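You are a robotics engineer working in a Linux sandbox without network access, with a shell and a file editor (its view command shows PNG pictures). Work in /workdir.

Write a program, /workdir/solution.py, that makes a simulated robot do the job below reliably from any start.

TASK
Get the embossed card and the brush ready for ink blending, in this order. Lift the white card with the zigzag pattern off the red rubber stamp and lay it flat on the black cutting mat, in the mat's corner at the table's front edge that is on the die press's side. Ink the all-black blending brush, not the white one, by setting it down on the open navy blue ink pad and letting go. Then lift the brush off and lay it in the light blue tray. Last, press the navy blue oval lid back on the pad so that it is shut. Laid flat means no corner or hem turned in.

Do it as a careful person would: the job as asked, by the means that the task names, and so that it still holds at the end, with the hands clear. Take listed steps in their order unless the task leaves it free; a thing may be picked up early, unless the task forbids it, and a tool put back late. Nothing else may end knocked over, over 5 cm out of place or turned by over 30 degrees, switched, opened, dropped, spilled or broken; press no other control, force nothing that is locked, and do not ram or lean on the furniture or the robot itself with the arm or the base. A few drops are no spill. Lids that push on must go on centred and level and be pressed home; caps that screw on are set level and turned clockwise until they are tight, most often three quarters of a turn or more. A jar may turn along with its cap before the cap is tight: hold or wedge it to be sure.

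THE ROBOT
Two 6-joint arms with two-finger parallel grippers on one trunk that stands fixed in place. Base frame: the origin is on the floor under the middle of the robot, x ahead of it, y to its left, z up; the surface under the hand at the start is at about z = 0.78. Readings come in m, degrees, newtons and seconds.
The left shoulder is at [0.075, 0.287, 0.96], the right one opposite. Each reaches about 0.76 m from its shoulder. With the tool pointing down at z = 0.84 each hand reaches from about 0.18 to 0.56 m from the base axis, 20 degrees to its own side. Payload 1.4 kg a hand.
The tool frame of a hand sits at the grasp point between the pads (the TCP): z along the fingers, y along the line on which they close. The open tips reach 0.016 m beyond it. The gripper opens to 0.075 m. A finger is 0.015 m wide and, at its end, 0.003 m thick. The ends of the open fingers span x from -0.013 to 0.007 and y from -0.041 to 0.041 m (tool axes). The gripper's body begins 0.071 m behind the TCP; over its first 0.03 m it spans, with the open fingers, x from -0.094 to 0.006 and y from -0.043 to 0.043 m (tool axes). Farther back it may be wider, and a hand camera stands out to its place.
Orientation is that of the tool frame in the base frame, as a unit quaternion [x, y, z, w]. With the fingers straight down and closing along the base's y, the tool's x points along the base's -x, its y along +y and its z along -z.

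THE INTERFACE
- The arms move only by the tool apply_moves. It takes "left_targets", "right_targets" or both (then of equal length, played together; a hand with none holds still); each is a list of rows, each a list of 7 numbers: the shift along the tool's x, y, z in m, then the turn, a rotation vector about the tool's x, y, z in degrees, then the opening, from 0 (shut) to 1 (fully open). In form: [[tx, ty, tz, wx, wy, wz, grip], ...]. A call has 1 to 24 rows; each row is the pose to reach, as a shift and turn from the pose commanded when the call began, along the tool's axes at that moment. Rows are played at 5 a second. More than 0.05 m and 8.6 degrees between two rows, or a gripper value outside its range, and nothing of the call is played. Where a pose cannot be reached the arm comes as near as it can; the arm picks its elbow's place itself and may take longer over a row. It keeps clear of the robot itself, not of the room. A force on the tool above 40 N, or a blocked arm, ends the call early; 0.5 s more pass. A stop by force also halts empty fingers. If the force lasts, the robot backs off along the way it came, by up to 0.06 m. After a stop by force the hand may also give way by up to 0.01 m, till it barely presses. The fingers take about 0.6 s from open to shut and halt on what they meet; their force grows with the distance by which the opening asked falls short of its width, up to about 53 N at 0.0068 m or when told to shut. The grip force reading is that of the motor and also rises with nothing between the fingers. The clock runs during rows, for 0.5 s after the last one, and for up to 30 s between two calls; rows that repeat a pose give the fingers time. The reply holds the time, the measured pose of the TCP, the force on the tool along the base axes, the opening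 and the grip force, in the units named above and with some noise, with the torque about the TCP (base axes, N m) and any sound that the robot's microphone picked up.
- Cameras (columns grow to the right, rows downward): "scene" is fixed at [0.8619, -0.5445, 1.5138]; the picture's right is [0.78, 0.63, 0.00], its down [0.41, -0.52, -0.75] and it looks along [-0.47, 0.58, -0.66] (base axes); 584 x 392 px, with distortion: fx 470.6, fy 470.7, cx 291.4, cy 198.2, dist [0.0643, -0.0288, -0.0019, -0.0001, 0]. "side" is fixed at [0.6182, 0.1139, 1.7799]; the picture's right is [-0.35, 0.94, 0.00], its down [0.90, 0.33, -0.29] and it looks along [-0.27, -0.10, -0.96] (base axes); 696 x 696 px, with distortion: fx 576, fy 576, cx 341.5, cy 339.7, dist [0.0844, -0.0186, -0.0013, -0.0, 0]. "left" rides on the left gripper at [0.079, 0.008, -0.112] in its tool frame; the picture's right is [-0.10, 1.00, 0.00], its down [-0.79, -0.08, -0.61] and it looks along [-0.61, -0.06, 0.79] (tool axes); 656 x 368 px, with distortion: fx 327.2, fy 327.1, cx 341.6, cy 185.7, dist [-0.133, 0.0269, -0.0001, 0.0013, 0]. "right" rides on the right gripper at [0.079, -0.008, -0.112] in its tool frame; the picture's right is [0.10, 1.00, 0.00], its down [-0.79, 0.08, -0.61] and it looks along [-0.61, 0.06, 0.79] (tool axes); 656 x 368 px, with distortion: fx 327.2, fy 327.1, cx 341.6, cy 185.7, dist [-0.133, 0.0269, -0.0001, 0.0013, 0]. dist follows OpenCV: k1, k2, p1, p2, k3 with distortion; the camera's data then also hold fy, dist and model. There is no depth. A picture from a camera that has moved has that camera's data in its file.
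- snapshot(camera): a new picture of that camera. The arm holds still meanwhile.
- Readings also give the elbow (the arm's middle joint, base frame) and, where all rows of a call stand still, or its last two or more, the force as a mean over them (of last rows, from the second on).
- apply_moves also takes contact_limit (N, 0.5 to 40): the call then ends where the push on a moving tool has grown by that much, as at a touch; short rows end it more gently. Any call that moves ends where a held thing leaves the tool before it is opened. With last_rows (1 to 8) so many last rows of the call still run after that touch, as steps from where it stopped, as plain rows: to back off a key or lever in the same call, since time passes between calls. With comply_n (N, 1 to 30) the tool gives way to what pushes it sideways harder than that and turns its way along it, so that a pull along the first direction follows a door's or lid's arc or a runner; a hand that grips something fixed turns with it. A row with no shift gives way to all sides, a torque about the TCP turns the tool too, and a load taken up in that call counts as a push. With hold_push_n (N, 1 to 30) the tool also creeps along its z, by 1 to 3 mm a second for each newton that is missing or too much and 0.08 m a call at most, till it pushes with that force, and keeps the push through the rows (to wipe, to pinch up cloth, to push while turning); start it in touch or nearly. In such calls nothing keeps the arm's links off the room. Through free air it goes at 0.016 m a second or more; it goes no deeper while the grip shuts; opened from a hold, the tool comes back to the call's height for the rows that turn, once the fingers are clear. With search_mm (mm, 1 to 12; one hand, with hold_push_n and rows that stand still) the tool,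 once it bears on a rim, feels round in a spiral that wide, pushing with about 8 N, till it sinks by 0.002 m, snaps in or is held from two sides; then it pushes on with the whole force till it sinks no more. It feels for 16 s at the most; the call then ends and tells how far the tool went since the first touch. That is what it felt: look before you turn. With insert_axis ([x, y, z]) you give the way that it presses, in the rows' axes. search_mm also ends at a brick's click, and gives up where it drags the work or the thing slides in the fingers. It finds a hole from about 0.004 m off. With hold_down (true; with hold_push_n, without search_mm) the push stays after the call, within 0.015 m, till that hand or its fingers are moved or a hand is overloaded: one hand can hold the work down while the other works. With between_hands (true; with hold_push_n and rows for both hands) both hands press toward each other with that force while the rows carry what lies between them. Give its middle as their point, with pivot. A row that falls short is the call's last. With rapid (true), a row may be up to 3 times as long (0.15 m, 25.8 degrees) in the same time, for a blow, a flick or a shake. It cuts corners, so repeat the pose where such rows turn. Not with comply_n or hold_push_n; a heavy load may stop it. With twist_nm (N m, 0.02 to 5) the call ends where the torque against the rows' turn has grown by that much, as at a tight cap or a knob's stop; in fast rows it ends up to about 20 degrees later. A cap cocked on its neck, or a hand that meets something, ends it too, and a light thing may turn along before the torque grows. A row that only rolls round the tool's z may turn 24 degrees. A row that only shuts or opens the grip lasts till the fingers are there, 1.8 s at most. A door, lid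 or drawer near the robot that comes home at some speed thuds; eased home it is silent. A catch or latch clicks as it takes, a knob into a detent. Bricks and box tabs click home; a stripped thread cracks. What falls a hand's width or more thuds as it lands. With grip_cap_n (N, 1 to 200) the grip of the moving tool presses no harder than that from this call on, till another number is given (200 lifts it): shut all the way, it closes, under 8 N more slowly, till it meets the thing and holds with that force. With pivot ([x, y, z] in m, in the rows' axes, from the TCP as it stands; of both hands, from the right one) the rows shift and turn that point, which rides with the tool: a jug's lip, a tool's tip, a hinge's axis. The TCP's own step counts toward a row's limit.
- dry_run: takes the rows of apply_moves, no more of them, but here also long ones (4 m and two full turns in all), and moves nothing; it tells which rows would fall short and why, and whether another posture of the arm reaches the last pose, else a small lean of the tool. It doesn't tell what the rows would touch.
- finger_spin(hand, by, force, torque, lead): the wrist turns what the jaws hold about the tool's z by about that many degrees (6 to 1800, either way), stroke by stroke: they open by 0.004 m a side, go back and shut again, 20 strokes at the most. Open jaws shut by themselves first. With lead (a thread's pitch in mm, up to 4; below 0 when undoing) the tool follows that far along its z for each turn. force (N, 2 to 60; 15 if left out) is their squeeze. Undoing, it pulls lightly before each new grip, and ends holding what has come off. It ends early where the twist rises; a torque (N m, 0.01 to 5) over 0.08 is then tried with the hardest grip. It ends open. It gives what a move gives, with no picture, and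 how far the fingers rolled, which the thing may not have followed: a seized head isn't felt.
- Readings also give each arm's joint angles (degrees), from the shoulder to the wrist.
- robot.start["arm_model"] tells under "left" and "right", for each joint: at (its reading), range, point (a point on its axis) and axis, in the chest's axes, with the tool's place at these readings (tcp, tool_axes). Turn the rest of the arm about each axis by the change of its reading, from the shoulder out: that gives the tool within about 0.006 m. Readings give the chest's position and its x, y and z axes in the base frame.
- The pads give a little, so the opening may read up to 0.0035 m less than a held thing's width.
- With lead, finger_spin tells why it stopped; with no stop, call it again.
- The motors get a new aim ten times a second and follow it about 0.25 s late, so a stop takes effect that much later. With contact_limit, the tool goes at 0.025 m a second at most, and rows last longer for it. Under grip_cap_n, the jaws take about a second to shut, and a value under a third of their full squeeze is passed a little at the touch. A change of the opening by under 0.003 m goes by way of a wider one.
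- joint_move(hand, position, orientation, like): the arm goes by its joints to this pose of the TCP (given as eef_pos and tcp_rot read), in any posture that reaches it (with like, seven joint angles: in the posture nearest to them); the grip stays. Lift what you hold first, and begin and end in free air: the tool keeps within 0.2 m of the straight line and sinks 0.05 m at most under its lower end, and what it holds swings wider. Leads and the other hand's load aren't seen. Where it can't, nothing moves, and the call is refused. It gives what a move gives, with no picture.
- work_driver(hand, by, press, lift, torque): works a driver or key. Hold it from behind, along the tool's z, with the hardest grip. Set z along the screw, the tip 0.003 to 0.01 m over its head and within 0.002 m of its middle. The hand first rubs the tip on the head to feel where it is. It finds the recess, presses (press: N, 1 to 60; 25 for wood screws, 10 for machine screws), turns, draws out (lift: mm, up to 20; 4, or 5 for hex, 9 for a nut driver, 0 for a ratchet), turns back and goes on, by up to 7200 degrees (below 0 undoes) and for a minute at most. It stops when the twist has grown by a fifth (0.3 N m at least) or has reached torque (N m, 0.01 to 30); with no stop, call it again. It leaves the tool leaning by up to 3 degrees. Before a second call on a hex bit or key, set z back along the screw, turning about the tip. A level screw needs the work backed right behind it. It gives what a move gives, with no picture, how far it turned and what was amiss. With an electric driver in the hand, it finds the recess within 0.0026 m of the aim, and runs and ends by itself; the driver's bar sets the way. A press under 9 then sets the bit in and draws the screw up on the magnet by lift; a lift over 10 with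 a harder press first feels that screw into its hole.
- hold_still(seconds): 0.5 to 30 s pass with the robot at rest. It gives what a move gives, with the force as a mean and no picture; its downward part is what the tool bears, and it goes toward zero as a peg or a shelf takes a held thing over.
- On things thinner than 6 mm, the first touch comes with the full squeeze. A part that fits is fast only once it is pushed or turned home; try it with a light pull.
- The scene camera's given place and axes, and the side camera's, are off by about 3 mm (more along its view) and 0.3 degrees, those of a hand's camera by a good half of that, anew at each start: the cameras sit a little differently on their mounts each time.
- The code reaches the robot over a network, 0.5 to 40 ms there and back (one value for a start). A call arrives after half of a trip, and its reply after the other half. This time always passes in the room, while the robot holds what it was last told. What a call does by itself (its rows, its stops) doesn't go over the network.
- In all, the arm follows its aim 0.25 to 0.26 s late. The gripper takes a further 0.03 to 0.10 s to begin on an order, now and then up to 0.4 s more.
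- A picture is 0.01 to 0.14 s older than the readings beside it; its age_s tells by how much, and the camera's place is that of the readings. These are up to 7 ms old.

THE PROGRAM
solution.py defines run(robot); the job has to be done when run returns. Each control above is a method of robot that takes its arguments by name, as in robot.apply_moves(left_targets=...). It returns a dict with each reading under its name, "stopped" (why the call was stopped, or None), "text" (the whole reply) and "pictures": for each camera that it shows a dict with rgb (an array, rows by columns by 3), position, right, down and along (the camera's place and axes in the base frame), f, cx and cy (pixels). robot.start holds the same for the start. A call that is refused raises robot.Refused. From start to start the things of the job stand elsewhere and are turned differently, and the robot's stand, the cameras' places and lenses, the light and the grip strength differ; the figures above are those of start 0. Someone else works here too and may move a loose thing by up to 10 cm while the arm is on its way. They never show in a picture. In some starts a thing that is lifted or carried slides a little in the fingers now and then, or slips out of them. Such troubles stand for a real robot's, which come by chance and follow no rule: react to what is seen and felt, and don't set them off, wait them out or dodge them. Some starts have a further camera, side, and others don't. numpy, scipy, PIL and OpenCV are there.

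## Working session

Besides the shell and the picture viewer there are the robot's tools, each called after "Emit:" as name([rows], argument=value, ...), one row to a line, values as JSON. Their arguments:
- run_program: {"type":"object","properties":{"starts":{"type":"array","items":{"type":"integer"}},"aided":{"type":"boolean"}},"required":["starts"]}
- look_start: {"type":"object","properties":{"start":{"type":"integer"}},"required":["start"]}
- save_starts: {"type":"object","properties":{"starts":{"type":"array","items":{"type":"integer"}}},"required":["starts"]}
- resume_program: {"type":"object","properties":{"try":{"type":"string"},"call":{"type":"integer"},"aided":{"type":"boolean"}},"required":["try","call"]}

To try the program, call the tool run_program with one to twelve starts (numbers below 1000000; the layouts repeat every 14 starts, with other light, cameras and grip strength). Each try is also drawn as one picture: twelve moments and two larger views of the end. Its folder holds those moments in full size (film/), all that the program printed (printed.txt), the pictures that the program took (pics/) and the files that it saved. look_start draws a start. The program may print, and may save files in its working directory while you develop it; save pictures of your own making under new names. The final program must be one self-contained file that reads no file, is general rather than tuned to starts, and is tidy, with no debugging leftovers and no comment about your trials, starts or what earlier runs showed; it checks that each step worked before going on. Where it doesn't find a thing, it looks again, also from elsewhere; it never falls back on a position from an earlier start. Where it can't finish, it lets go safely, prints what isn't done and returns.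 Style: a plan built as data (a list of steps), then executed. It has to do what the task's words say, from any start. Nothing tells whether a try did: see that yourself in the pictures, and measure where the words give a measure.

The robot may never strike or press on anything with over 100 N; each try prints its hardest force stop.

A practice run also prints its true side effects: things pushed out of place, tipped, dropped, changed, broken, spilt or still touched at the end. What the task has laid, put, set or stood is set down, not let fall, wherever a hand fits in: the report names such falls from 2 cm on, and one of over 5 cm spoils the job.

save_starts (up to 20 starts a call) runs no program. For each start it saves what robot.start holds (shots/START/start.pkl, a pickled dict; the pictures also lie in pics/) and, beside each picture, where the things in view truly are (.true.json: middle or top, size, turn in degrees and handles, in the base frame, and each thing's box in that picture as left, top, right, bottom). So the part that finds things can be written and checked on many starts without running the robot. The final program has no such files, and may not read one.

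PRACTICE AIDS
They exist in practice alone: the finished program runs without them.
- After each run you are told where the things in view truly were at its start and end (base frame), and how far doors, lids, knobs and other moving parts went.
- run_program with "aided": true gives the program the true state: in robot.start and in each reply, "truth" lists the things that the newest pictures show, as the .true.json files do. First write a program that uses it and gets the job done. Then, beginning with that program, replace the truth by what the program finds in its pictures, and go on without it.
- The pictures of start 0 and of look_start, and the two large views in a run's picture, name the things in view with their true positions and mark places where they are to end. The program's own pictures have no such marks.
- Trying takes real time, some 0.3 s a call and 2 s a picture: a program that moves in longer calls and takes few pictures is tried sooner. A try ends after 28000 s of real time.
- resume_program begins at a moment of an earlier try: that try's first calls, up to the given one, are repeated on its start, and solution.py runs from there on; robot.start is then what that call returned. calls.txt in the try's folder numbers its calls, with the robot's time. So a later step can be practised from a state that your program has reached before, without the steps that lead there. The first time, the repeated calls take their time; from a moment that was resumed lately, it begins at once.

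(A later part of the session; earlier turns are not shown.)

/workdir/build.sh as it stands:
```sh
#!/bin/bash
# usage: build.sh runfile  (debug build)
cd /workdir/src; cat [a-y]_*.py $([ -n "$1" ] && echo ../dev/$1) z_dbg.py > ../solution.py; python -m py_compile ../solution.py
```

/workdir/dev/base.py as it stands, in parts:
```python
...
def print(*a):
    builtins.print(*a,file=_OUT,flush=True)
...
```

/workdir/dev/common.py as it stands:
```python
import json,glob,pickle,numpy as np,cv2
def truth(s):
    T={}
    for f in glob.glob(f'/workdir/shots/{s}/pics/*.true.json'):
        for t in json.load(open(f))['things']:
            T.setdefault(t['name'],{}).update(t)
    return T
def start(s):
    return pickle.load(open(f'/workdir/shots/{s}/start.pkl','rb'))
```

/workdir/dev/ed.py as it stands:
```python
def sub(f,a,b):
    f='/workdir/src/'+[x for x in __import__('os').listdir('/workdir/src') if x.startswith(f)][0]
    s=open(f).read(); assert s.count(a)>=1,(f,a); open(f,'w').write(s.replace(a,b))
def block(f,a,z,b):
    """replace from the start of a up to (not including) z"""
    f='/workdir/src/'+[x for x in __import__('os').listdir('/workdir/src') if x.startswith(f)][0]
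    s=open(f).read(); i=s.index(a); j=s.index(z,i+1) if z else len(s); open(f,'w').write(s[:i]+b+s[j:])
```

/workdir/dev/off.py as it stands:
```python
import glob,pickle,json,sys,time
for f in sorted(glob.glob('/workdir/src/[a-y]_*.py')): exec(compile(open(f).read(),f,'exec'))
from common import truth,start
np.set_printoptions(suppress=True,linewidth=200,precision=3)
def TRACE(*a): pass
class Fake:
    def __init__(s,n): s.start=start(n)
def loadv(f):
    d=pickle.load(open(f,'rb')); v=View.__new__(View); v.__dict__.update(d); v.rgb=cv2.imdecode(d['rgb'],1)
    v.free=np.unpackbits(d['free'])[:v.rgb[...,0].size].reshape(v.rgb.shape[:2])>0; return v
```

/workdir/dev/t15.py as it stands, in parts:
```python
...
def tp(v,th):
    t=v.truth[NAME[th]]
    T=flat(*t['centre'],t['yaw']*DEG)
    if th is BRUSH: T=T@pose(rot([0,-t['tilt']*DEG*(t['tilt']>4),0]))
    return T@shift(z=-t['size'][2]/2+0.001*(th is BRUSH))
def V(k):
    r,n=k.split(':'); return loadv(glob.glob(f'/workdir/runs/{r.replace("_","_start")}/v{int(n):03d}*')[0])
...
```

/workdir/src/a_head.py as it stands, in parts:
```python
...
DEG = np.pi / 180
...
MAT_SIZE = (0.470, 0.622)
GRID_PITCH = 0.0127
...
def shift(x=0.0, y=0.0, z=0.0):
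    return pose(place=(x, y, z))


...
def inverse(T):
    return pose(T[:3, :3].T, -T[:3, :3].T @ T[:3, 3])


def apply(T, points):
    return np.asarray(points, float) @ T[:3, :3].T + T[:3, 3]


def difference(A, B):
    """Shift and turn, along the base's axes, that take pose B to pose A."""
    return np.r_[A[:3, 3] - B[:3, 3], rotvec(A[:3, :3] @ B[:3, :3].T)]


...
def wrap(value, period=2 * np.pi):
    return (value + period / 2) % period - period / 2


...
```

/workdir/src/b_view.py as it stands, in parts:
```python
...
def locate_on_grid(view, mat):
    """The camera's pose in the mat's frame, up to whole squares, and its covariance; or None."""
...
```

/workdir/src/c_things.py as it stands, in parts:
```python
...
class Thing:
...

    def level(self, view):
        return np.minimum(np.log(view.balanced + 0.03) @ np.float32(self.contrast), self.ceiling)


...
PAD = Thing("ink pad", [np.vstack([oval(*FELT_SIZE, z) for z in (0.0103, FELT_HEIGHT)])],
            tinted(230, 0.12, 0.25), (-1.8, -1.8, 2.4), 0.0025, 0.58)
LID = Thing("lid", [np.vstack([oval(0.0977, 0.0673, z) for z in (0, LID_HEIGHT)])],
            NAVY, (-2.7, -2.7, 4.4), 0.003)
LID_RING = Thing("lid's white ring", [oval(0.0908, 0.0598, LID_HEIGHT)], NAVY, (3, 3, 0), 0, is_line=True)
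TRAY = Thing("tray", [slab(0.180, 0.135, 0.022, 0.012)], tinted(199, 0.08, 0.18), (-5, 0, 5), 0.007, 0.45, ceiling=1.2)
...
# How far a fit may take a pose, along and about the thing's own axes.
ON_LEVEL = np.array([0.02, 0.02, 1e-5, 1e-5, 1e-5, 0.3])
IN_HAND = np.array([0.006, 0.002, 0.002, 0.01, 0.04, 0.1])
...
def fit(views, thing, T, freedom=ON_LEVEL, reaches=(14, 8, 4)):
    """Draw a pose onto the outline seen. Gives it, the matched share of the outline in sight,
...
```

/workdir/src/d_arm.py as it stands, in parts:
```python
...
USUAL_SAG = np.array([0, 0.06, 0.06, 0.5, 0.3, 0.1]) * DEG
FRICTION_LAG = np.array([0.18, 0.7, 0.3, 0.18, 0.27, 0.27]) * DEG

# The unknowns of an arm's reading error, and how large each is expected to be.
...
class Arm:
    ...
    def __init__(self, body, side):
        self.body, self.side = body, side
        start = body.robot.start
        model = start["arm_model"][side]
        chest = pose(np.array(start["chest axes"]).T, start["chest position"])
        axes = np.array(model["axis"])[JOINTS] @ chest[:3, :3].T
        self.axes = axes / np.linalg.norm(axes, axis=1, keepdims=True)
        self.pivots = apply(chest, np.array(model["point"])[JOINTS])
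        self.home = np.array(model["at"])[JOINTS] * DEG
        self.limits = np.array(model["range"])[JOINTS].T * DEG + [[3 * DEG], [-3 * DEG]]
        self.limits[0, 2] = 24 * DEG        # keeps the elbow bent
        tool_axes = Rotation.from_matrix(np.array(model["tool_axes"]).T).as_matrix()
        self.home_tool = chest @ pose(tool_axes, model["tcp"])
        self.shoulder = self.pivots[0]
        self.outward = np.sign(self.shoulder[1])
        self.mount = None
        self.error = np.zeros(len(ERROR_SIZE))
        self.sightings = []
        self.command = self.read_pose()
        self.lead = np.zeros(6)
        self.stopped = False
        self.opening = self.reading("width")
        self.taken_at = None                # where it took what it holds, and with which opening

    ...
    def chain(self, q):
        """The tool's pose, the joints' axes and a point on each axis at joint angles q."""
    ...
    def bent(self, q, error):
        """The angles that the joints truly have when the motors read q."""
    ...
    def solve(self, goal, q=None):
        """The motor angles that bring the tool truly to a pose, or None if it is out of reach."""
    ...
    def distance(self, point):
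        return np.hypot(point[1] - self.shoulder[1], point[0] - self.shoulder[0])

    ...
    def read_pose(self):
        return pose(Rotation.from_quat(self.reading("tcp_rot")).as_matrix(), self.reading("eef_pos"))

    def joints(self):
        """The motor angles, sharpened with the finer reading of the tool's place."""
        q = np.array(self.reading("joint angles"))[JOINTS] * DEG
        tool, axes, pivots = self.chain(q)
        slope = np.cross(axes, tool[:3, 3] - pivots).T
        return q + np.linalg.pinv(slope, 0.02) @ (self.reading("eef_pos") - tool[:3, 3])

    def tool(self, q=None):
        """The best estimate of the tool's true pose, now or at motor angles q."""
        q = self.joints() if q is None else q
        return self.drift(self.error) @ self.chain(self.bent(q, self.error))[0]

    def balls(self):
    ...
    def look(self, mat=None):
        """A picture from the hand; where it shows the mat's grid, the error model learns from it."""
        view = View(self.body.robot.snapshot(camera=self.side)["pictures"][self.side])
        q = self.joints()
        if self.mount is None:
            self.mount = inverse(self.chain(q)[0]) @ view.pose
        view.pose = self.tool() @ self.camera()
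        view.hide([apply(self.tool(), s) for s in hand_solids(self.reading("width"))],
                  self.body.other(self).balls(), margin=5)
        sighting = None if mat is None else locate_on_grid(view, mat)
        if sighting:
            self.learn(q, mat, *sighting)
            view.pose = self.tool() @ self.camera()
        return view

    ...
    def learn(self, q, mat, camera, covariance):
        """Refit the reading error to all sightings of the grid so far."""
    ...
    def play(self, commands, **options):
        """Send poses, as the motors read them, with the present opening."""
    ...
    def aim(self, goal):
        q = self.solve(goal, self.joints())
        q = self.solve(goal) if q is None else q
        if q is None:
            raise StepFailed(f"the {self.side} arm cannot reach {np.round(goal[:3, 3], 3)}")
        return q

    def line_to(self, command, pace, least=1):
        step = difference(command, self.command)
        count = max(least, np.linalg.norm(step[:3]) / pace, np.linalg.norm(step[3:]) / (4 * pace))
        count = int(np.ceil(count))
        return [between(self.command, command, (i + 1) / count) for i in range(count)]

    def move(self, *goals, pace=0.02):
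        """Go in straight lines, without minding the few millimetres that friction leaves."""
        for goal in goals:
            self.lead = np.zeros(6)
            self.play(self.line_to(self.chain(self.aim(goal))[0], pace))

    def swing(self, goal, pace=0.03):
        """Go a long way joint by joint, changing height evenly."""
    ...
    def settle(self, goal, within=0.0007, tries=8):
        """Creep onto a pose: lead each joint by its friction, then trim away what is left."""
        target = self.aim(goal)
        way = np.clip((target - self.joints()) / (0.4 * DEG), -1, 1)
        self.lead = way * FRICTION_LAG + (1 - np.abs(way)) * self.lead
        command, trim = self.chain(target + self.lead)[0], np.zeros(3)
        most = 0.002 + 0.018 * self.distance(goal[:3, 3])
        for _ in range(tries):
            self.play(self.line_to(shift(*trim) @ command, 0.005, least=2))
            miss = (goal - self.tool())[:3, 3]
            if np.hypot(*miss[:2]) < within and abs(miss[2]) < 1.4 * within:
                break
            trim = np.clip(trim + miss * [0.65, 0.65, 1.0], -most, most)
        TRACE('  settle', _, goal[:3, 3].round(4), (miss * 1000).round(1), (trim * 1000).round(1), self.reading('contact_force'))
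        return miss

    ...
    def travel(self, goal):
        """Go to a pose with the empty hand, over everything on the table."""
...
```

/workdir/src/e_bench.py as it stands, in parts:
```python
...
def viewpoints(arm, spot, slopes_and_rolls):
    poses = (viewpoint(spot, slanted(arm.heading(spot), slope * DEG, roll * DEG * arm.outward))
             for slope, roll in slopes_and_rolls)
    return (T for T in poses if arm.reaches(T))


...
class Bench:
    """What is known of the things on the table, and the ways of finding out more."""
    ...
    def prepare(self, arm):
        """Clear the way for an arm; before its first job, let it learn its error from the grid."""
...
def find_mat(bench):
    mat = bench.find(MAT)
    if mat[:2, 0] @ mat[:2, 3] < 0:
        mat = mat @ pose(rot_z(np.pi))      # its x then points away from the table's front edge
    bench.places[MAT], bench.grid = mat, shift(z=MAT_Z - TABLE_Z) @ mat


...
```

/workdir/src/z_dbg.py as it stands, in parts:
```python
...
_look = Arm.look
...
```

View /workdir/dev/t.png

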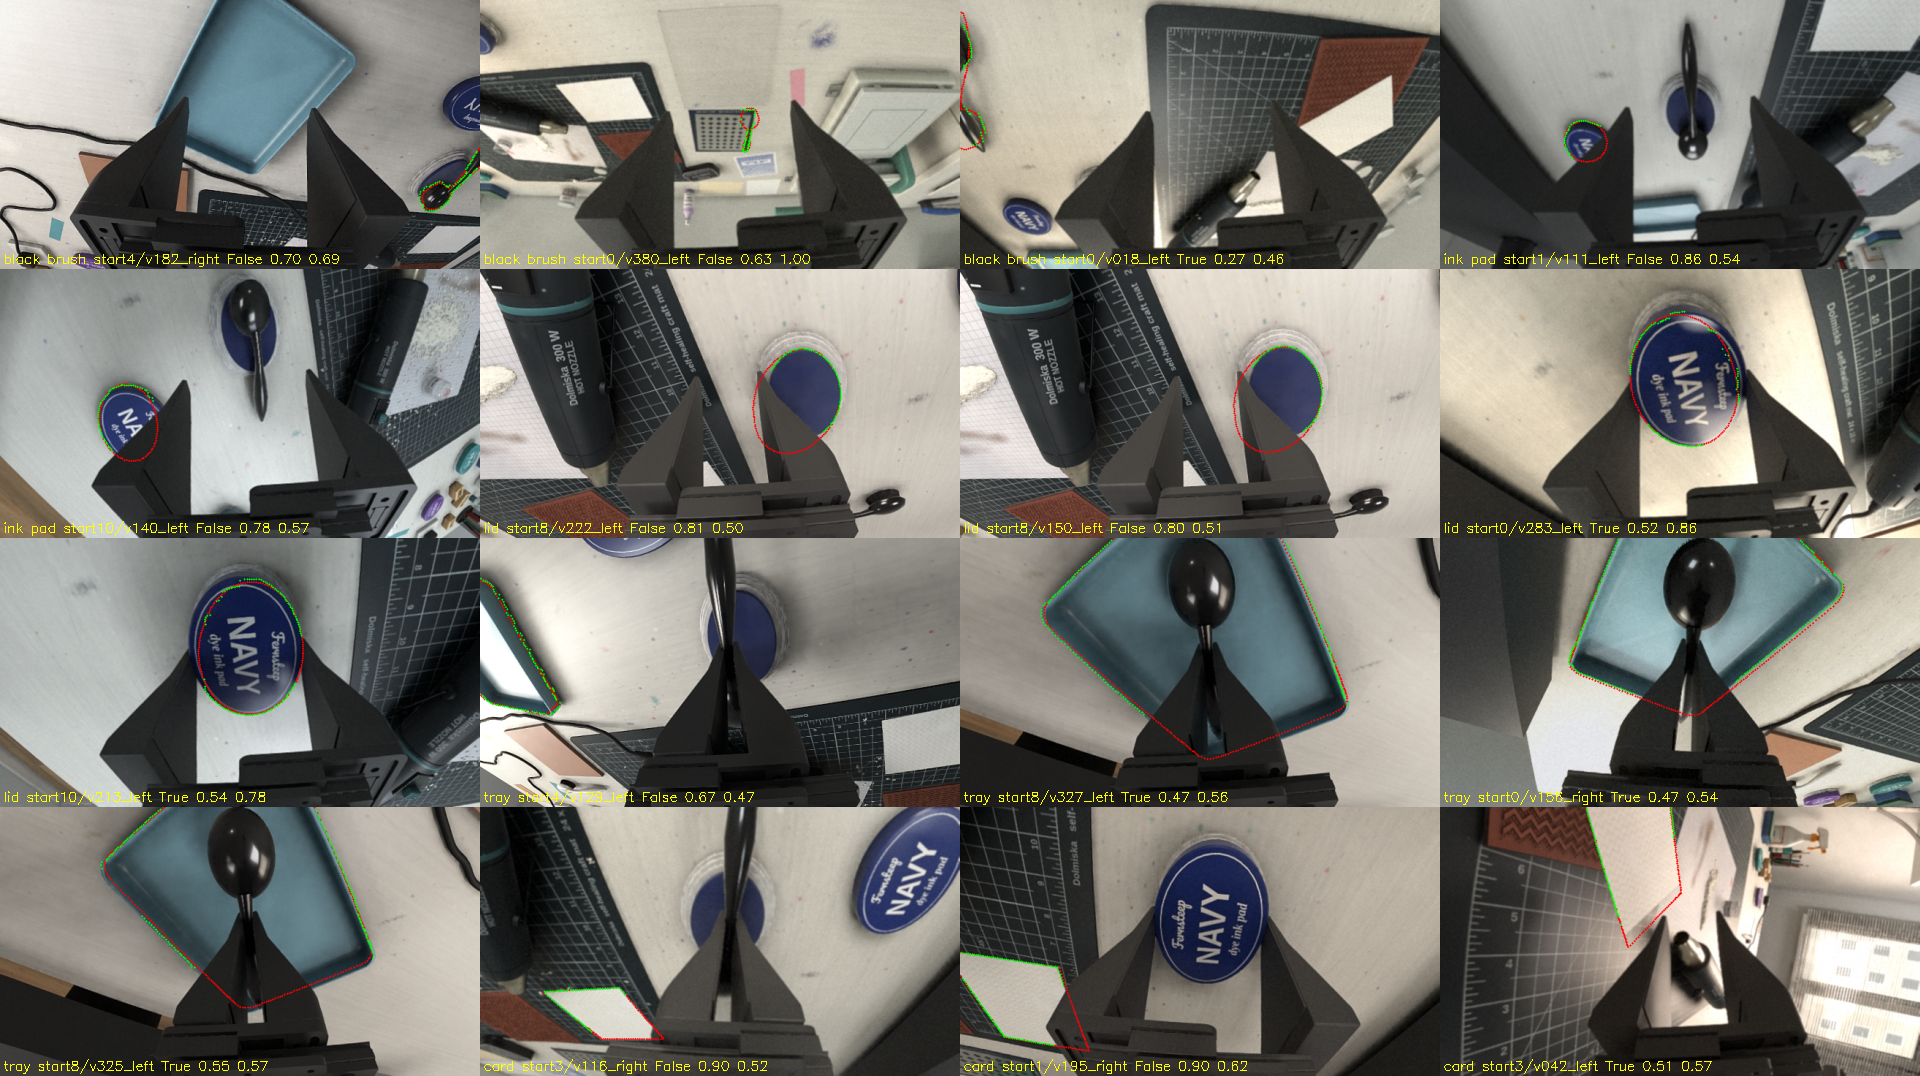

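```bash
cd /workdir/dev; cat > x_play.py <<'E'
def run(robot):
    bench = Bench(robot); find_mat(bench)
    LOG=[]
    for arm in bench.body.arms[:1]:
        bench.prepare(arm)
        spot = apply(bench.grid, [0.07 - MAT_SIZE[0] / 2, arm.outward * (MAT_SIZE[1] / 2 - 0.08), 0])
        for roll in (0,-70):
            goal=next(viewpoints(arm, spot, [(88,roll),(80,roll)]))
            arm.travel(goal); q0=arm.aim(goal)
            def snap(tag):
                v=_look(arm); s=locate_on_grid(v,bench.grid); LOG.append((tag,arm.joints(),v.pose,s and bench.grid@s[0],arm.chain(arm.bent(arm.joints(),arm.error))))
            for j in (range(6) if roll==0 else (0,3,4)):
                for d in (3,2.5,2.2,1.5,-3,-2.5,-2.2,-1.5) if roll==0 else (3,1.5,-3,-1.5):
                    arm.play(arm.line_to(arm.chain(q0+np.eye(6)[j]*d*DEG)[0],0.005,2)); snap((roll,j,d))
            for d in (25,-25):
                arm.swing(arm.tool(q0+np.eye(6)[0]*d*DEG)); arm.swing(goal); snap((roll,9,d))
            for d in (12,-12):
                arm.move(arm.tool(q0+np.eye(6)[0]*d*DEG),goal,pace=0.015); snap((roll,8,d))
    pickle.dump(LOG,open('log.pkl','wb'))
E
cd ..; ./build.sh x_play.py
```

```text
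(no output)
```

Emit:
run_program(starts=[0,8], aided=true)

```text
start 0: the program ran to its end; ended at 146 s after 160 calls; force stops 0; side effects: none; picture: runs/015_start0/film.png
truly, at the start (base frame, m): zigzag card middle [0.742, 0.069, 0.789], its own corners [[0.654, 0.069, 0.789], [0.72, -0.016, 0.788], [0.831, 0.07, 0.789], [0.764, 0.155, 0.789]], 100% lying open; near left corner of the cutting mat top [0.555, 0.105, 0.782], turned -90.0 degrees; blending brush middle [0.287, 0.129, 0.792], turned 76.0 degrees; ink pad middle [0.389, -0.036, 0.787], turned -116.0 degrees; powder tray top [0.257, -0.319, 0.783], turned -98.0 degrees; ink pad lid middle [0.26, -0.1, 0.786], turned -90.0 degrees; heat tool switch middle [0.517, -0.178, 0.838], slid to 0.0 (shut 0.0, open 0.01); powder tray middle [0.257, -0.319, 0.791], turned -98.0 degrees; heat tool middle [0.546, -0.122, 0.808], turned 62.0 degrees; heat tool stand middle [0.543, -0.129, 0.793], turned to -0.0 degrees (shut 0.0, open 80.0); clear press plate middle [0.485, 0.318, 0.781], turned -88.0 degrees; opal powder jar middle [0.675, -0.218, 0.799], turned -152.0 degrees
truly, at the end (base frame, m): zigzag card middle [0.742, 0.069, 0.789], its own corners [[0.654, 0.069, 0.789], [0.72, -0.016, 0.788], [0.831, 0.07, 0.789], [0.764, 0.155, 0.789]], 100% lying open; near left corner of the cutting mat top [0.555, 0.105, 0.782], turned -90.0 degrees; blending brush middle [0.287, 0.129, 0.792], turned 76.0 degrees; ink pad middle [0.389, -0.036, 0.787], turned -116.0 degrees; powder tray top [0.257, -0.319, 0.783], turned -98.0 degrees; clear press plate middle [0.485, 0.318, 0.781], turned -88.0 degrees; powder tray middle [0.257, -0.319, 0.791], turned -98.0 degrees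; heat tool middle [0.546, -0.122, 0.808], turned 62.0 degrees; rubber background stamp middle [0.727, 0.122, 0.785], turned -83.0 degrees; heat tool stand middle [0.543, -0.129, 0.793], turned to -0.0 degrees (shut 0.0, open 80.0); die storage board middle [0.672, 0.312, 0.781], turned -92.0 degrees; lattice cover die middle [0.674, 0.312, 0.782], turned -94.0 degrees; heat tool switch middle [0.517, -0.178, 0.838], slid to 0.0 (shut 0.0, open 0.01); cutting mat middle [0.706, -0.102, 0.781], turned -90.0 degrees; graph paper middle [0.702, -0.128, 0.783], its own corners [[0.63, 0.024, 0.783], [0.574, -0.237, 0.783], [0.774, -0.28, 0.783], [0.83, -0.019, 0.783]], 100% lying open; ink pad lid middle [0.26, -0.1, 0.786], turned -90.0 degrees
truly, parts that move: heat tool switch slides from 0 (shut) to 10 (open) mm: 0 at the start, 0 to 0 on the way, 0 at the end; heat tool stand turns from 0 (shut) to 80 (open) degrees: -0 at the start, -0 to -0 on the way, -0 at the end; die press crank turns from 0 (shut) to 1432 (open) degrees: 0 at the start, 0 to 0 on the way, 0 at the end; press bed slides from 0 (shut) to 270 (open) mm: 0 at the start, 0 to 0 on the way, 0 at the end; press roller turns from 0 (shut) to 360 (open) degrees: 0 at the start, 0 to 0 on the way, 0 at the end

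start 8: the program ran to its end; ended at 153 s after 161 calls; force stops 0; side effects: none; picture: runs/015_start8/film.png
truly, at the start (base frame, m): zigzag card middle [0.792, 0.319, 0.789], its own corners [[0.704, 0.319, 0.789], [0.77, 0.234, 0.788], [0.881, 0.32, 0.789], [0.814, 0.405, 0.789]], 100% lying open; near left corner of the cutting mat top [0.605, 0.355, 0.782], turned -90.0 degrees; blending brush middle [0.421, 0.429, 0.792], turned -178.0 degrees; ink pad middle [0.457, 0.223, 0.787], turned -87.0 degrees; powder tray top [0.348, -0.106, 0.783], turned 60.0 degrees; heatproof tile middle [0.558, -0.255, 0.783], turned -90.0 degrees; powder tray middle [0.348, -0.106, 0.791], turned 60.0 degrees; heat tool cord middle [0.546, -0.441, 0.785]; blending brush middle [0.679, -0.298, 0.792], turned -94.0 degrees; ink pad lid middle [0.31, 0.15, 0.786], turned -90.0 degrees; card offcut middle [0.725, -0.45, 0.78], its own corners [[0.686, -0.42, 0.78], [0.677, -0.442, 0.78], [0.764, -0.48, 0.78], [0.773, -0.458, 0.78]], 100% lying open; clear press plate middle [0.535, 0.568, 0.781], turned -88.0 degrees; heat tool switch middle [0.567, 0.072, 0.838], slid to 0.0 (shut 0.0, open 0.01); heat tool middle [0.596, 0.128, 0.808], turned 62.0 degrees; heat tool stand middle [0.593, 0.121, 0.793], turned to -0.0 degrees (shut 0.0, open 80.0)
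truly, at the end (base frame, m): zigzag card middle [0.792, 0.319, 0.789], its own corners [[0.704, 0.319, 0.789], [0.77, 0.234, 0.788], [0.881, 0.32, 0.789], [0.814, 0.405, 0.789]], 100% lying open; near left corner of the cutting mat top [0.605, 0.355, 0.782], turned -90.0 degrees; blending brush middle [0.421, 0.429, 0.792], turned -178.0 degrees; ink pad middle [0.457, 0.223, 0.787], turned -87.0 degrees; powder tray top [0.348, -0.106, 0.783], turned 60.0 degrees; heat tool middle [0.596, 0.128, 0.808], turned 62.0 degrees; rubber background stamp middle [0.777, 0.372, 0.785], turned -83.0 degrees; heat tool stand middle [0.593, 0.121, 0.793], turned to -0.0 degrees (shut 0.0, open 80.0); clear press plate middle [0.535, 0.568, 0.781], turned -88.0 degrees; heat tool switch middle [0.567, 0.072, 0.838], slid to 0.0 (shut 0.0, open 0.01); die storage board middle [0.722, 0.562, 0.781], turned -92.0 degrees; lattice cover die middle [0.724, 0.562, 0.782], turned -94.0 degrees; cutting mat middle [0.756, 0.148, 0.781], turned -90.0 degrees; graph paper middle [0.752, 0.122, 0.783], its own corners [[0.68, 0.275, 0.783], [0.624, 0.013, 0.783], [0.824, -0.03, 0.783], [0.88, 0.232, 0.783]], 100% lying open; ink pad lid middle [0.31, 0.15, 0.786], turned -90.0 degrees; opal powder jar middle [0.725, 0.032, 0.799], turned -152.0 degrees
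truly, parts that move: heat tool switch slides from 0 (shut) to 10 (open) mm: 0 at the start, 0 to 0 on the way, 0 at the end; heat tool stand turns from 0 (shut) to 80 (open) degrees: -0 at the start, -0 to -0 on the way, -0 at the end; die press crank turns from 0 (shut) to 1432 (open) degrees: 0 at the start, 0 to 0 on the way, 0 at the end; press bed slides from 0 (shut) to 270 (open) mm: 0 at the start, 0 to 0 on the way, 0 at the end
```

```bash
cd /workdir/dev; cat > t20.py <<'E'
from off import *
np.set_printoptions(precision=2,sign=' ',floatmode='fixed')
out={}
for s in (0,8):
    L=pickle.load(open(f'../runs/015_start{s}/log.pkl','rb')); ref=None; qp=None
    for tag,q,est,seen,(tool,axes,piv) in L:
        if seen is None: continue
        d=difference(seen,est)
        if ref is None or tag[0]!=r0: ref=d; r0=tag[0]; qp=q
        d=d-ref; d[:2]=wrap(d[:2],GRID_PITCH)
        J=np.vstack([np.cross(axes,est[:3,3]-piv).T,axes.T]); dq=np.linalg.solve(J,d)/DEG
        j=tag[1] if tag[1]<6 else 0
        out.setdefault(tag,[]).append(f'{(q-qp)[j]/DEG:5.2f} {dq}'); qp=q
for t,v in out.items():
    if t[0]==0 and t[1] in(1,2,3) and abs(t[2]) in (2.5,2.2): continue
    print(f'{t[1]} {t[2]:4}',*v)
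E
python t20.py
```

```text
0    3  0.00 [-0.00  0.00  0.00  0.00  0.00 -0.00]  0.00 [-0.00  0.00  0.00  0.00  0.00 -0.00]
0  2.5 -0.27 [ 0.28 -0.06  0.04 -0.04  0.03 -0.01] -0.26 [ 0.22 -0.26  0.53 -0.36  0.02  0.07]
0  2.2 -0.06 [ 0.29  0.03  0.01 -0.04  0.01  0.06] -0.05 [ 0.30 -0.05  0.01 -0.02 -0.07  0.06]
0  1.5 -0.76 [ 0.31 -0.06  0.06 -0.00 -0.05  0.04] -0.73 [ 0.38 -0.21  0.36 -0.30  0.01  0.03]
0   -3 -4.54 [ 0.25 -0.02 -0.10  0.06 -0.20 -0.07] -4.45 [ 0.34 -0.22  0.39 -0.23 -0.04  0.11]
0 -2.5  0.16 [ 0.10  0.02 -0.09  0.07 -0.16 -0.06]  0.27 [ 0.07 -0.24  0.38 -0.24 -0.12  0.03]
0 -2.2  0.17 [-0.07  0.09 -0.19  0.14 -0.18 -0.09]  0.05 [ 0.02 -0.22  0.38 -0.21 -0.03 -0.00]
0 -1.5  0.65 [-0.07  0.04 -0.10  0.08 -0.07 -0.05]  0.63 [-0.01 -0.19  0.30 -0.19 -0.01  0.08]
1    3  2.78 [-0.06 -0.09  0.03 -0.02 -0.05  0.02]  2.06 [ 0.01 -0.19  0.32 -0.23 -0.04  0.00]
1  1.5 -0.12 [-0.05  0.02 -0.00 -0.00 -0.11 -0.07] -0.11 [ 0.04 -0.14  0.35 -0.21 -0.04  0.09]
1   -3 -4.14 [-0.03  0.02 -0.07  0.04 -0.08 -0.01] -3.82 [ 0.07 -0.09  0.41 -0.19 -0.00  0.06]
1 -1.5  0.08 [-0.08 -0.03 -0.06  0.02 -0.17 -0.01]  0.06 [-0.00 -0.22  0.34 -0.18 -0.06  0.09]
2    3  2.80 [ 0.05 -0.01 -0.16  0.13 -0.04  0.02]  2.85 [ 0.11 -0.22  0.29 -0.18  0.03  0.12]
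2  1.5 -0.53 [ 0.00 -0.02 -0.05  0.04 -0.06  0.03] -1.40 [-0.01 -0.13  0.25 -0.19 -0.03  0.00]
2   -3 -4.60 [ 0.09  0.00 -0.08  0.06 -0.04 -0.04] -4.12 [ 0.10 -0.27  0.44 -0.27  0.04  0.03]
2 -1.5  0.34 [ 0.05  0.02 -0.07  0.04 -0.00 -0.05] -0.12 [ 0.09 -0.23  0.46 -0.24  0.05  0.04]
3    3  2.49 [ 0.03  0.06 -0.11  0.04 -0.07  0.04]  2.90 [ 0.13 -0.17  0.42 -0.25 -0.02  0.10]
3  1.5 -1.03 [ 0.00  0.01 -0.02 -0.00 -0.08 -0.07] -0.31 [ 0.02 -0.25  0.40 -0.19 -0.05  0.01]
3   -3 -4.23 [ 0.05  0.02 -0.10  0.05 -0.06 -0.04] -5.01 [ 0.08 -0.15  0.36 -0.23  0.02  0.09]
3 -1.5  1.07 [ 0.07  0.06 -0.13  0.07 -0.09 -0.05]  0.73 [ 0.08 -0.09  0.23 -0.15  0.01  0.10]
4    3  2.70 [-0.02  0.01 -0.03 -0.02 -0.16  0.02]  2.71 [ 0.01 -0.23  0.54 -0.40 -0.17  0.02]
4  2.5  0.01 [-0.00 -0.01 -0.02 -0.01 -0.18 -0.08] -0.21 [ 0.09 -0.17  0.40 -0.26 -0.06  0.04]
4  2.2 -0.29 [ 0.02  0.00 -0.01 -0.00 -0.08 -0.08]  0.01 [ 0.02 -0.20  0.45 -0.28 -0.07  0.05]
4  1.5 -0.61 [ 0.02  0.03 -0.09  0.00 -0.05 -0.07] -0.91 [ 0.10 -0.24  0.44 -0.25  0.03  0.04]
4   -3 -4.22 [-0.00  0.06 -0.18  0.08  0.01  0.01] -4.29 [ 0.11 -0.06  0.27 -0.23  0.11  0.06]
4 -2.5 -0.00 [ 0.19  0.04 -0.16  0.13  0.01  0.01]  0.09 [ 0.17 -0.15  0.23 -0.12  0.02  0.05]
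4 -2.2  0.02 [ 0.14  0.05 -0.17  0.12 -0.01  0.02]  0.30 [ 0.06 -0.12  0.26 -0.13 -0.08  0.06]
4 -1.5  0.48 [ 0.08  0.01 -0.07  0.12 -0.12 -0.01]  0.33 [ 0.15 -0.19  0.31 -0.18 -0.06  0.06]
5    3  2.70 [ 0.11  0.03 -0.10  0.04 -0.11 -0.05]  2.90 [ 0.13 -0.12  0.26 -0.09 -0.16  0.03]
5  2.5  0.00 [ 0.07  0.04 -0.10  0.04 -0.16 -0.05]  0.00 [ 0.10 -0.11  0.18 -0.12 -0.08  0.04]
5  2.2 -0.31 [ 0.04  0.05 -0.09  0.01 -0.17 -0.01] -0.50 [ 0.16 -0.17  0.29 -0.18 -0.01  0.13]
5  1.5 -0.30 [ 0.03  0.02 -0.08  0.02 -0.16  0.01] -0.60 [ 0.01 -0.12  0.21 -0.14 -0.05  0.14]
5   -3 -4.59 [-0.04  0.02 -0.05  0.04 -0.16 -0.04] -4.40 [ 0.10 -0.15  0.27 -0.18 -0.10  0.07]
5 -2.5  0.00 [ 0.07  0.00 -0.10  0.08 -0.06 -0.04] -0.00 [ 0.11 -0.17  0.35 -0.21  0.00  0.08]
5 -2.2  0.30 [ 0.05 -0.01 -0.07  0.06 -0.07 -0.02]  0.30 [ 0.19 -0.19  0.33 -0.20  0.05  0.13]
5 -1.5  0.30 [ 0.06  0.02 -0.11  0.07 -0.06 -0.06]  0.40 [ 0.16 -0.25  0.53 -0.33  0.02  0.06]
9   25  0.29 [ 0.21 -0.02  0.00  0.02 -0.03 -0.02]  0.30 [ 0.34 -0.15  0.28 -0.15  0.00  0.05]
9  -25 -0.47 [-0.05  0.02 -0.09  0.07 -0.08  0.01] -0.44 [ 0.01 -0.13  0.28 -0.14 -0.05  0.03]
8   12  0.39 [ 0.23 -0.02 -0.04  0.03 -0.09  0.04]  0.58 [ 0.33 -0.17  0.32 -0.16 -0.02  0.03]
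8  -12 -0.38 [-0.04 -0.03  0.00 -0.02 -0.09 -0.01] -0.64 [ 0.03 -0.16  0.26 -0.18 -0.06  0.10]
0    3  0.00 [-0.00  0.00  0.00  0.00  0.00 -0.00]  0.00 [-0.00  0.00  0.00  0.00  0.00 -0.00]
0  1.5 -0.97 [ 0.33  0.01 -0.02  0.02 -0.02  0.03] -0.79 [ 0.32 -0.01  0.11 -0.05 -0.09 -0.06]
0   -3 -4.37 [ 0.34  0.07 -0.24  0.18 -0.04  0.01] -4.57 [ 0.27 -0.11  0.29 -0.09 -0.09 -0.06]
0 -1.5  1.04 [-0.00  0.03 -0.16  0.11 -0.05  0.07]  1.13 [-0.04 -0.04  0.28 -0.12 -0.16 -0.06]
3    3  2.12 [-0.02  0.10 -0.21  0.14 -0.01  0.01]  3.14 [ 0.01 -0.04  0.15 -0.03 -0.09 -0.03]
3  1.5 -0.98 [ 0.05  0.13 -0.20  0.16  0.10  0.00] -1.03 [ 0.19 -0.03  0.14 -0.04 -0.02  0.00]
3   -3 -3.99 [ 0.07  0.03 -0.12  0.09  0.07  0.01] -4.25 [ 0.20 -0.02  0.16 -0.02 -0.04  0.01]
3 -1.5  1.09 [ 0.11  0.02 -0.12  0.07  0.05  0.01]  0.66 [ 0.07 -0.01  0.18 -0.13 -0.05 -0.04]
4    3  2.57 [ 0.03  0.03 -0.07  0.03 -0.15  0.02]  2.88 [ 0.02 -0.13  0.21 -0.06 -0.18  0.00]
4  1.5 -0.69 [ 0.04  0.01 -0.10  0.11  0.03  0.10] -1.00 [ 0.23 -0.10  0.17 -0.07 -0.03 -0.08]
4   -3 -4.38 [ 0.09  0.03 -0.08  0.01  0.11  0.00] -4.40 [ 0.12 -0.03  0.19 -0.08  0.00 -0.12]
4 -1.5  0.87 [-0.02  0.06 -0.14  0.10 -0.07 -0.01]  0.69 [ 0.09 -0.05  0.22 -0.09 -0.12 -0.04]
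9   25  0.36 [ 0.31  0.04 -0.11  0.04  0.06  0.02]  0.30 [ 0.30 -0.03  0.17 -0.04 -0.05  0.04]
9  -25 -0.68 [ 0.01  0.09 -0.14  0.09  0.01  0.05] -0.34 [ 0.05 -0.07  0.16  0.01 -0.02 -0.03]
8   12  0.63 [ 0.34 -0.02 -0.04  0.02 -0.02  0.04]  0.31 [ 0.29 -0.08  0.14 -0.05  0.02 -0.03]
8  -12 -0.59 [ 0.03  0.06 -0.11  0.11  0.03  0.04] -0.68 [ 0.13 -0.14  0.32 -0.16 -0.03 -0.02]
```

```bash
cd /workdir/dev; python - <<'E'
from ed import *
# --- slack
sub('d','FRICTION_LAG = np.array([0.18, 0.7, 0.3, 0.18, 0.27, 0.27]) * DEG\n','''FRICTION_LAG = np.array([0.33, 0.7, 0.3, 0.18, 0.27, 0.27]) * DEG
FREE_PLAY = 0.16 * DEG      # either way, of the first joint; weight takes up that of the others
''')
sub('d','''        self.command = self.read_pose()
        self.lead = np.zeros(6)
''','''        self.command = self.read_pose()
        self.swivel = self.motors()[0]      # the first joint's angle, which trails its motor's
        self.lead = np.zeros(6)
''')
sub('d','''    def joints(self):
        """The motor angles, sharpened''','''    def motors(self):
        """The motor angles, sharpened''')
sub('d','''    def tool(self, q=None):''','''    def joints(self):
        """The motor angles less the free play."""
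        q = self.motors()
        self.swivel = np.clip(self.swivel, q[0] - FREE_PLAY, q[0] + FREE_PLAY)
        return np.r_[self.swivel, q[1:]]

    def tool(self, q=None):''')
sub('d','''        q = self.joints()
        if self.mount is None:
            self.mount = inverse(self.chain(q)[0]) @ view.pose''','''        if self.mount is None:
            self.mount = inverse(self.chain(self.motors())[0]) @ view.pose''')
sub('d','self.learn(q, mat, *sighting)','self.learn(self.joints(), mat, *sighting)')
sub('d','''            trim = np.clip(trim + miss * [0.65, 0.65, 1.0], -most, most)
''','''            way = np.clip(miss @ sweep / np.linalg.norm(sweep) / within, -1, 1) ** 3
            slack = way * FREE_PLAY - abs(way) * (self.motors()[0] - self.swivel)
            trim = np.clip(trim + (miss + slack * sweep) * [0.65, 0.65, 1.0], -most, most)
''')
sub('d','''        most = 0.002 + 0.018 * self.distance(goal[:3, 3])
''','''        most = 0.002 + 0.018 * self.distance(goal[:3, 3])
        sweep = np.cross(self.axes[0], goal[:3, 3] - self.shoulder)
''')
# --- things
sub('c','ON_LEVEL = np.array([0.02, 0.02, 1e-5, 1e-5, 1e-5, 0.3])','ON_LEVEL = np.array([0.02, 0.02, 0.0015, 1e-5, 1e-5, 0.3])')
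sub('c','''    def level(self, view):''','''    def placed(self, T):
        return [apply(T, solid) for solid in self.solids]

    def level(self, view):''')
E
cat > t21.py <<'E'
from t15 import *
for r,ns in (('013_1','76 91 127 146 165 167 171 183 200'),('014_0','79 99 130 156 179 181 185 195 267'),('014_8','99 114 322 325'),('014_10','94 115 155 158'),('014_3','93 111 148')):
  for n in ns.split():
    try: v=V(f'{r}:{n}')
    except IndexError: continue
    o=[]
    for th in (PAD,LID,TRAY):
        G=tp(v,th)
        if np.linalg.norm((v.pose-G)[:3,3])>0.27: continue
        T,m,s=max((fit([v],th,shift(dx,dy)@G,ON_LEVEL,(20,10,4)) for dx in(-0.006,0.006) for dy in (-0.008,0.006)),key=lambda f:f[1])
        if s>0.5:
            o.append(f'{th.name} {m:.2f} {s:.2f} {((T-G)[:3,3]*1000).round(1)}')
            if th is LID: T,m,s=fit([v],LID_RING,T,ON_LEVEL,(7,4)); o.append(f'ring {m:.2f} {((T-G)[:3,3]*1000).round(1)}')
    print(r,n,*o,sep=' | ')
E
python t21.py
```

```text
013_1 | 76 | ink pad 0.94 1.00 [ -3.2 -15.5  -0.6]
013_1 | 91 | ink pad 0.96 1.00 [ -3.9 -15.3   0.5] | lid 0.93 0.61 [ -5.4 -16.3   0.4] | ring 0.67 [ -5.4 -16.8   0.5]
013_1 | 127 | tray 0.81 0.71 [ 1.9  3.1 -4.1]
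013_1 | 146 | tray 0.83 0.57 [ 0.8  0.4 -1.2]
013_1 | 165 | ink pad 0.95 1.00 [ 0.4  4.1 -0.3]
013_1 | 167 | lid 0.94 1.00 [0.1 3.5 0.1] | ring 0.93 [ 0.1  4.3 -1. ]
013_1 | 171 | ink pad 0.94 0.75 [0.7 2.9 0.1] | lid 0.89 1.00 [ 0.7  3.  -0.4] | ring 0.97 [ 0.6  3.7 -0.7]
013_1 | 183 | ink pad 0.95 0.78 [0.7 2.6 0.2] | lid 0.96 0.75 [0.7 2.1 0.9] | ring 0.96 [0.6 2.6 0.8]
013_1 | 200 | ink pad 0.55 1.00 [ 8.1 -5.7  0.1] | lid 0.94 1.00 [1.8 2.5 0.1] | ring 0.95 [ 1.5  3.2 -0.7]
014_0 | 99 | ink pad 0.96 1.00 [-3.4 -2.5  0.3]
014_0 | 130 | tray 0.95 0.70 [-2.7 -0.8 -5. ]
014_0 | 156 | tray 0.81 0.54 [-2.  -0.4 -2.8]
014_0 | 179 | ink pad 0.95 1.00 [-4.3 -2.8  0.3]
014_0 | 181 | ink pad 0.94 0.70 [-3.3 -3.7  0.5] | lid 0.80 1.00 [-5.  -3.2  2.4] | ring 0.59 [-4.8 -3.7  2.4]
014_0 | 185 | lid 0.87 0.94 [-4.2 -4.7  2.1] | ring 0.95 [-3.9 -3.7  3.4]
014_0 | 195 | ink pad 0.96 0.88 [-1.9 -2.5  2.2] | lid 0.69 0.76 [-2.4 -3.   1.7] | ring 0.95 [-2.1 -3.   2.4]
014_0 | 267 | ink pad 0.95 0.76 [-3.6 -4.4  1.7] | lid 0.79 0.74 [-5.  -2.7  1.3] | ring 0.86 [-4.4 -3.4  1.6]
014_8 | 99 | ink pad 0.95 1.00 [-4.5  2.3 -0.4]
014_8 | 114 | ink pad 0.96 0.87 [-3.8  1.9 -0.2] | lid 0.95 0.74 [-4.6  2.8  0.4] | ring 0.80 [-4.8  2.1  0.4]
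014_8 | 322 | tray 0.93 0.59 [-8.4  1.2  3.4]
014_8 | 325 | tray 0.94 0.57 [-8.   0.6  4.6]
014_10 | 115 | ink pad 0.96 0.91 [-3.9 -2.2 -3. ] | lid 0.94 0.62 [-4.2 -1.8  0.3] | ring 0.84 [-4.  -2.1  0.5]
014_10 | 155 | tray 0.94 0.62 [-6.2 -3.4 -0.6]
014_10 | 158 | tray 0.92 0.59 [-6.1 -3.2  0.1]
014_3 | 93 | ink pad 0.94 1.00 [ 6.5  9.9 -0.7]
014_3 | 111 | ink pad 0.95 1.00 [7.8 8.8 0.1] | lid 0.61 0.82 [ 7.   9.6 -1. ] | ring 0.79 [ 7.2  9.4 -0.5]
014_3 | 148 | tray 0.97 0.51 [ 7.1  7.1 -2. ]
```

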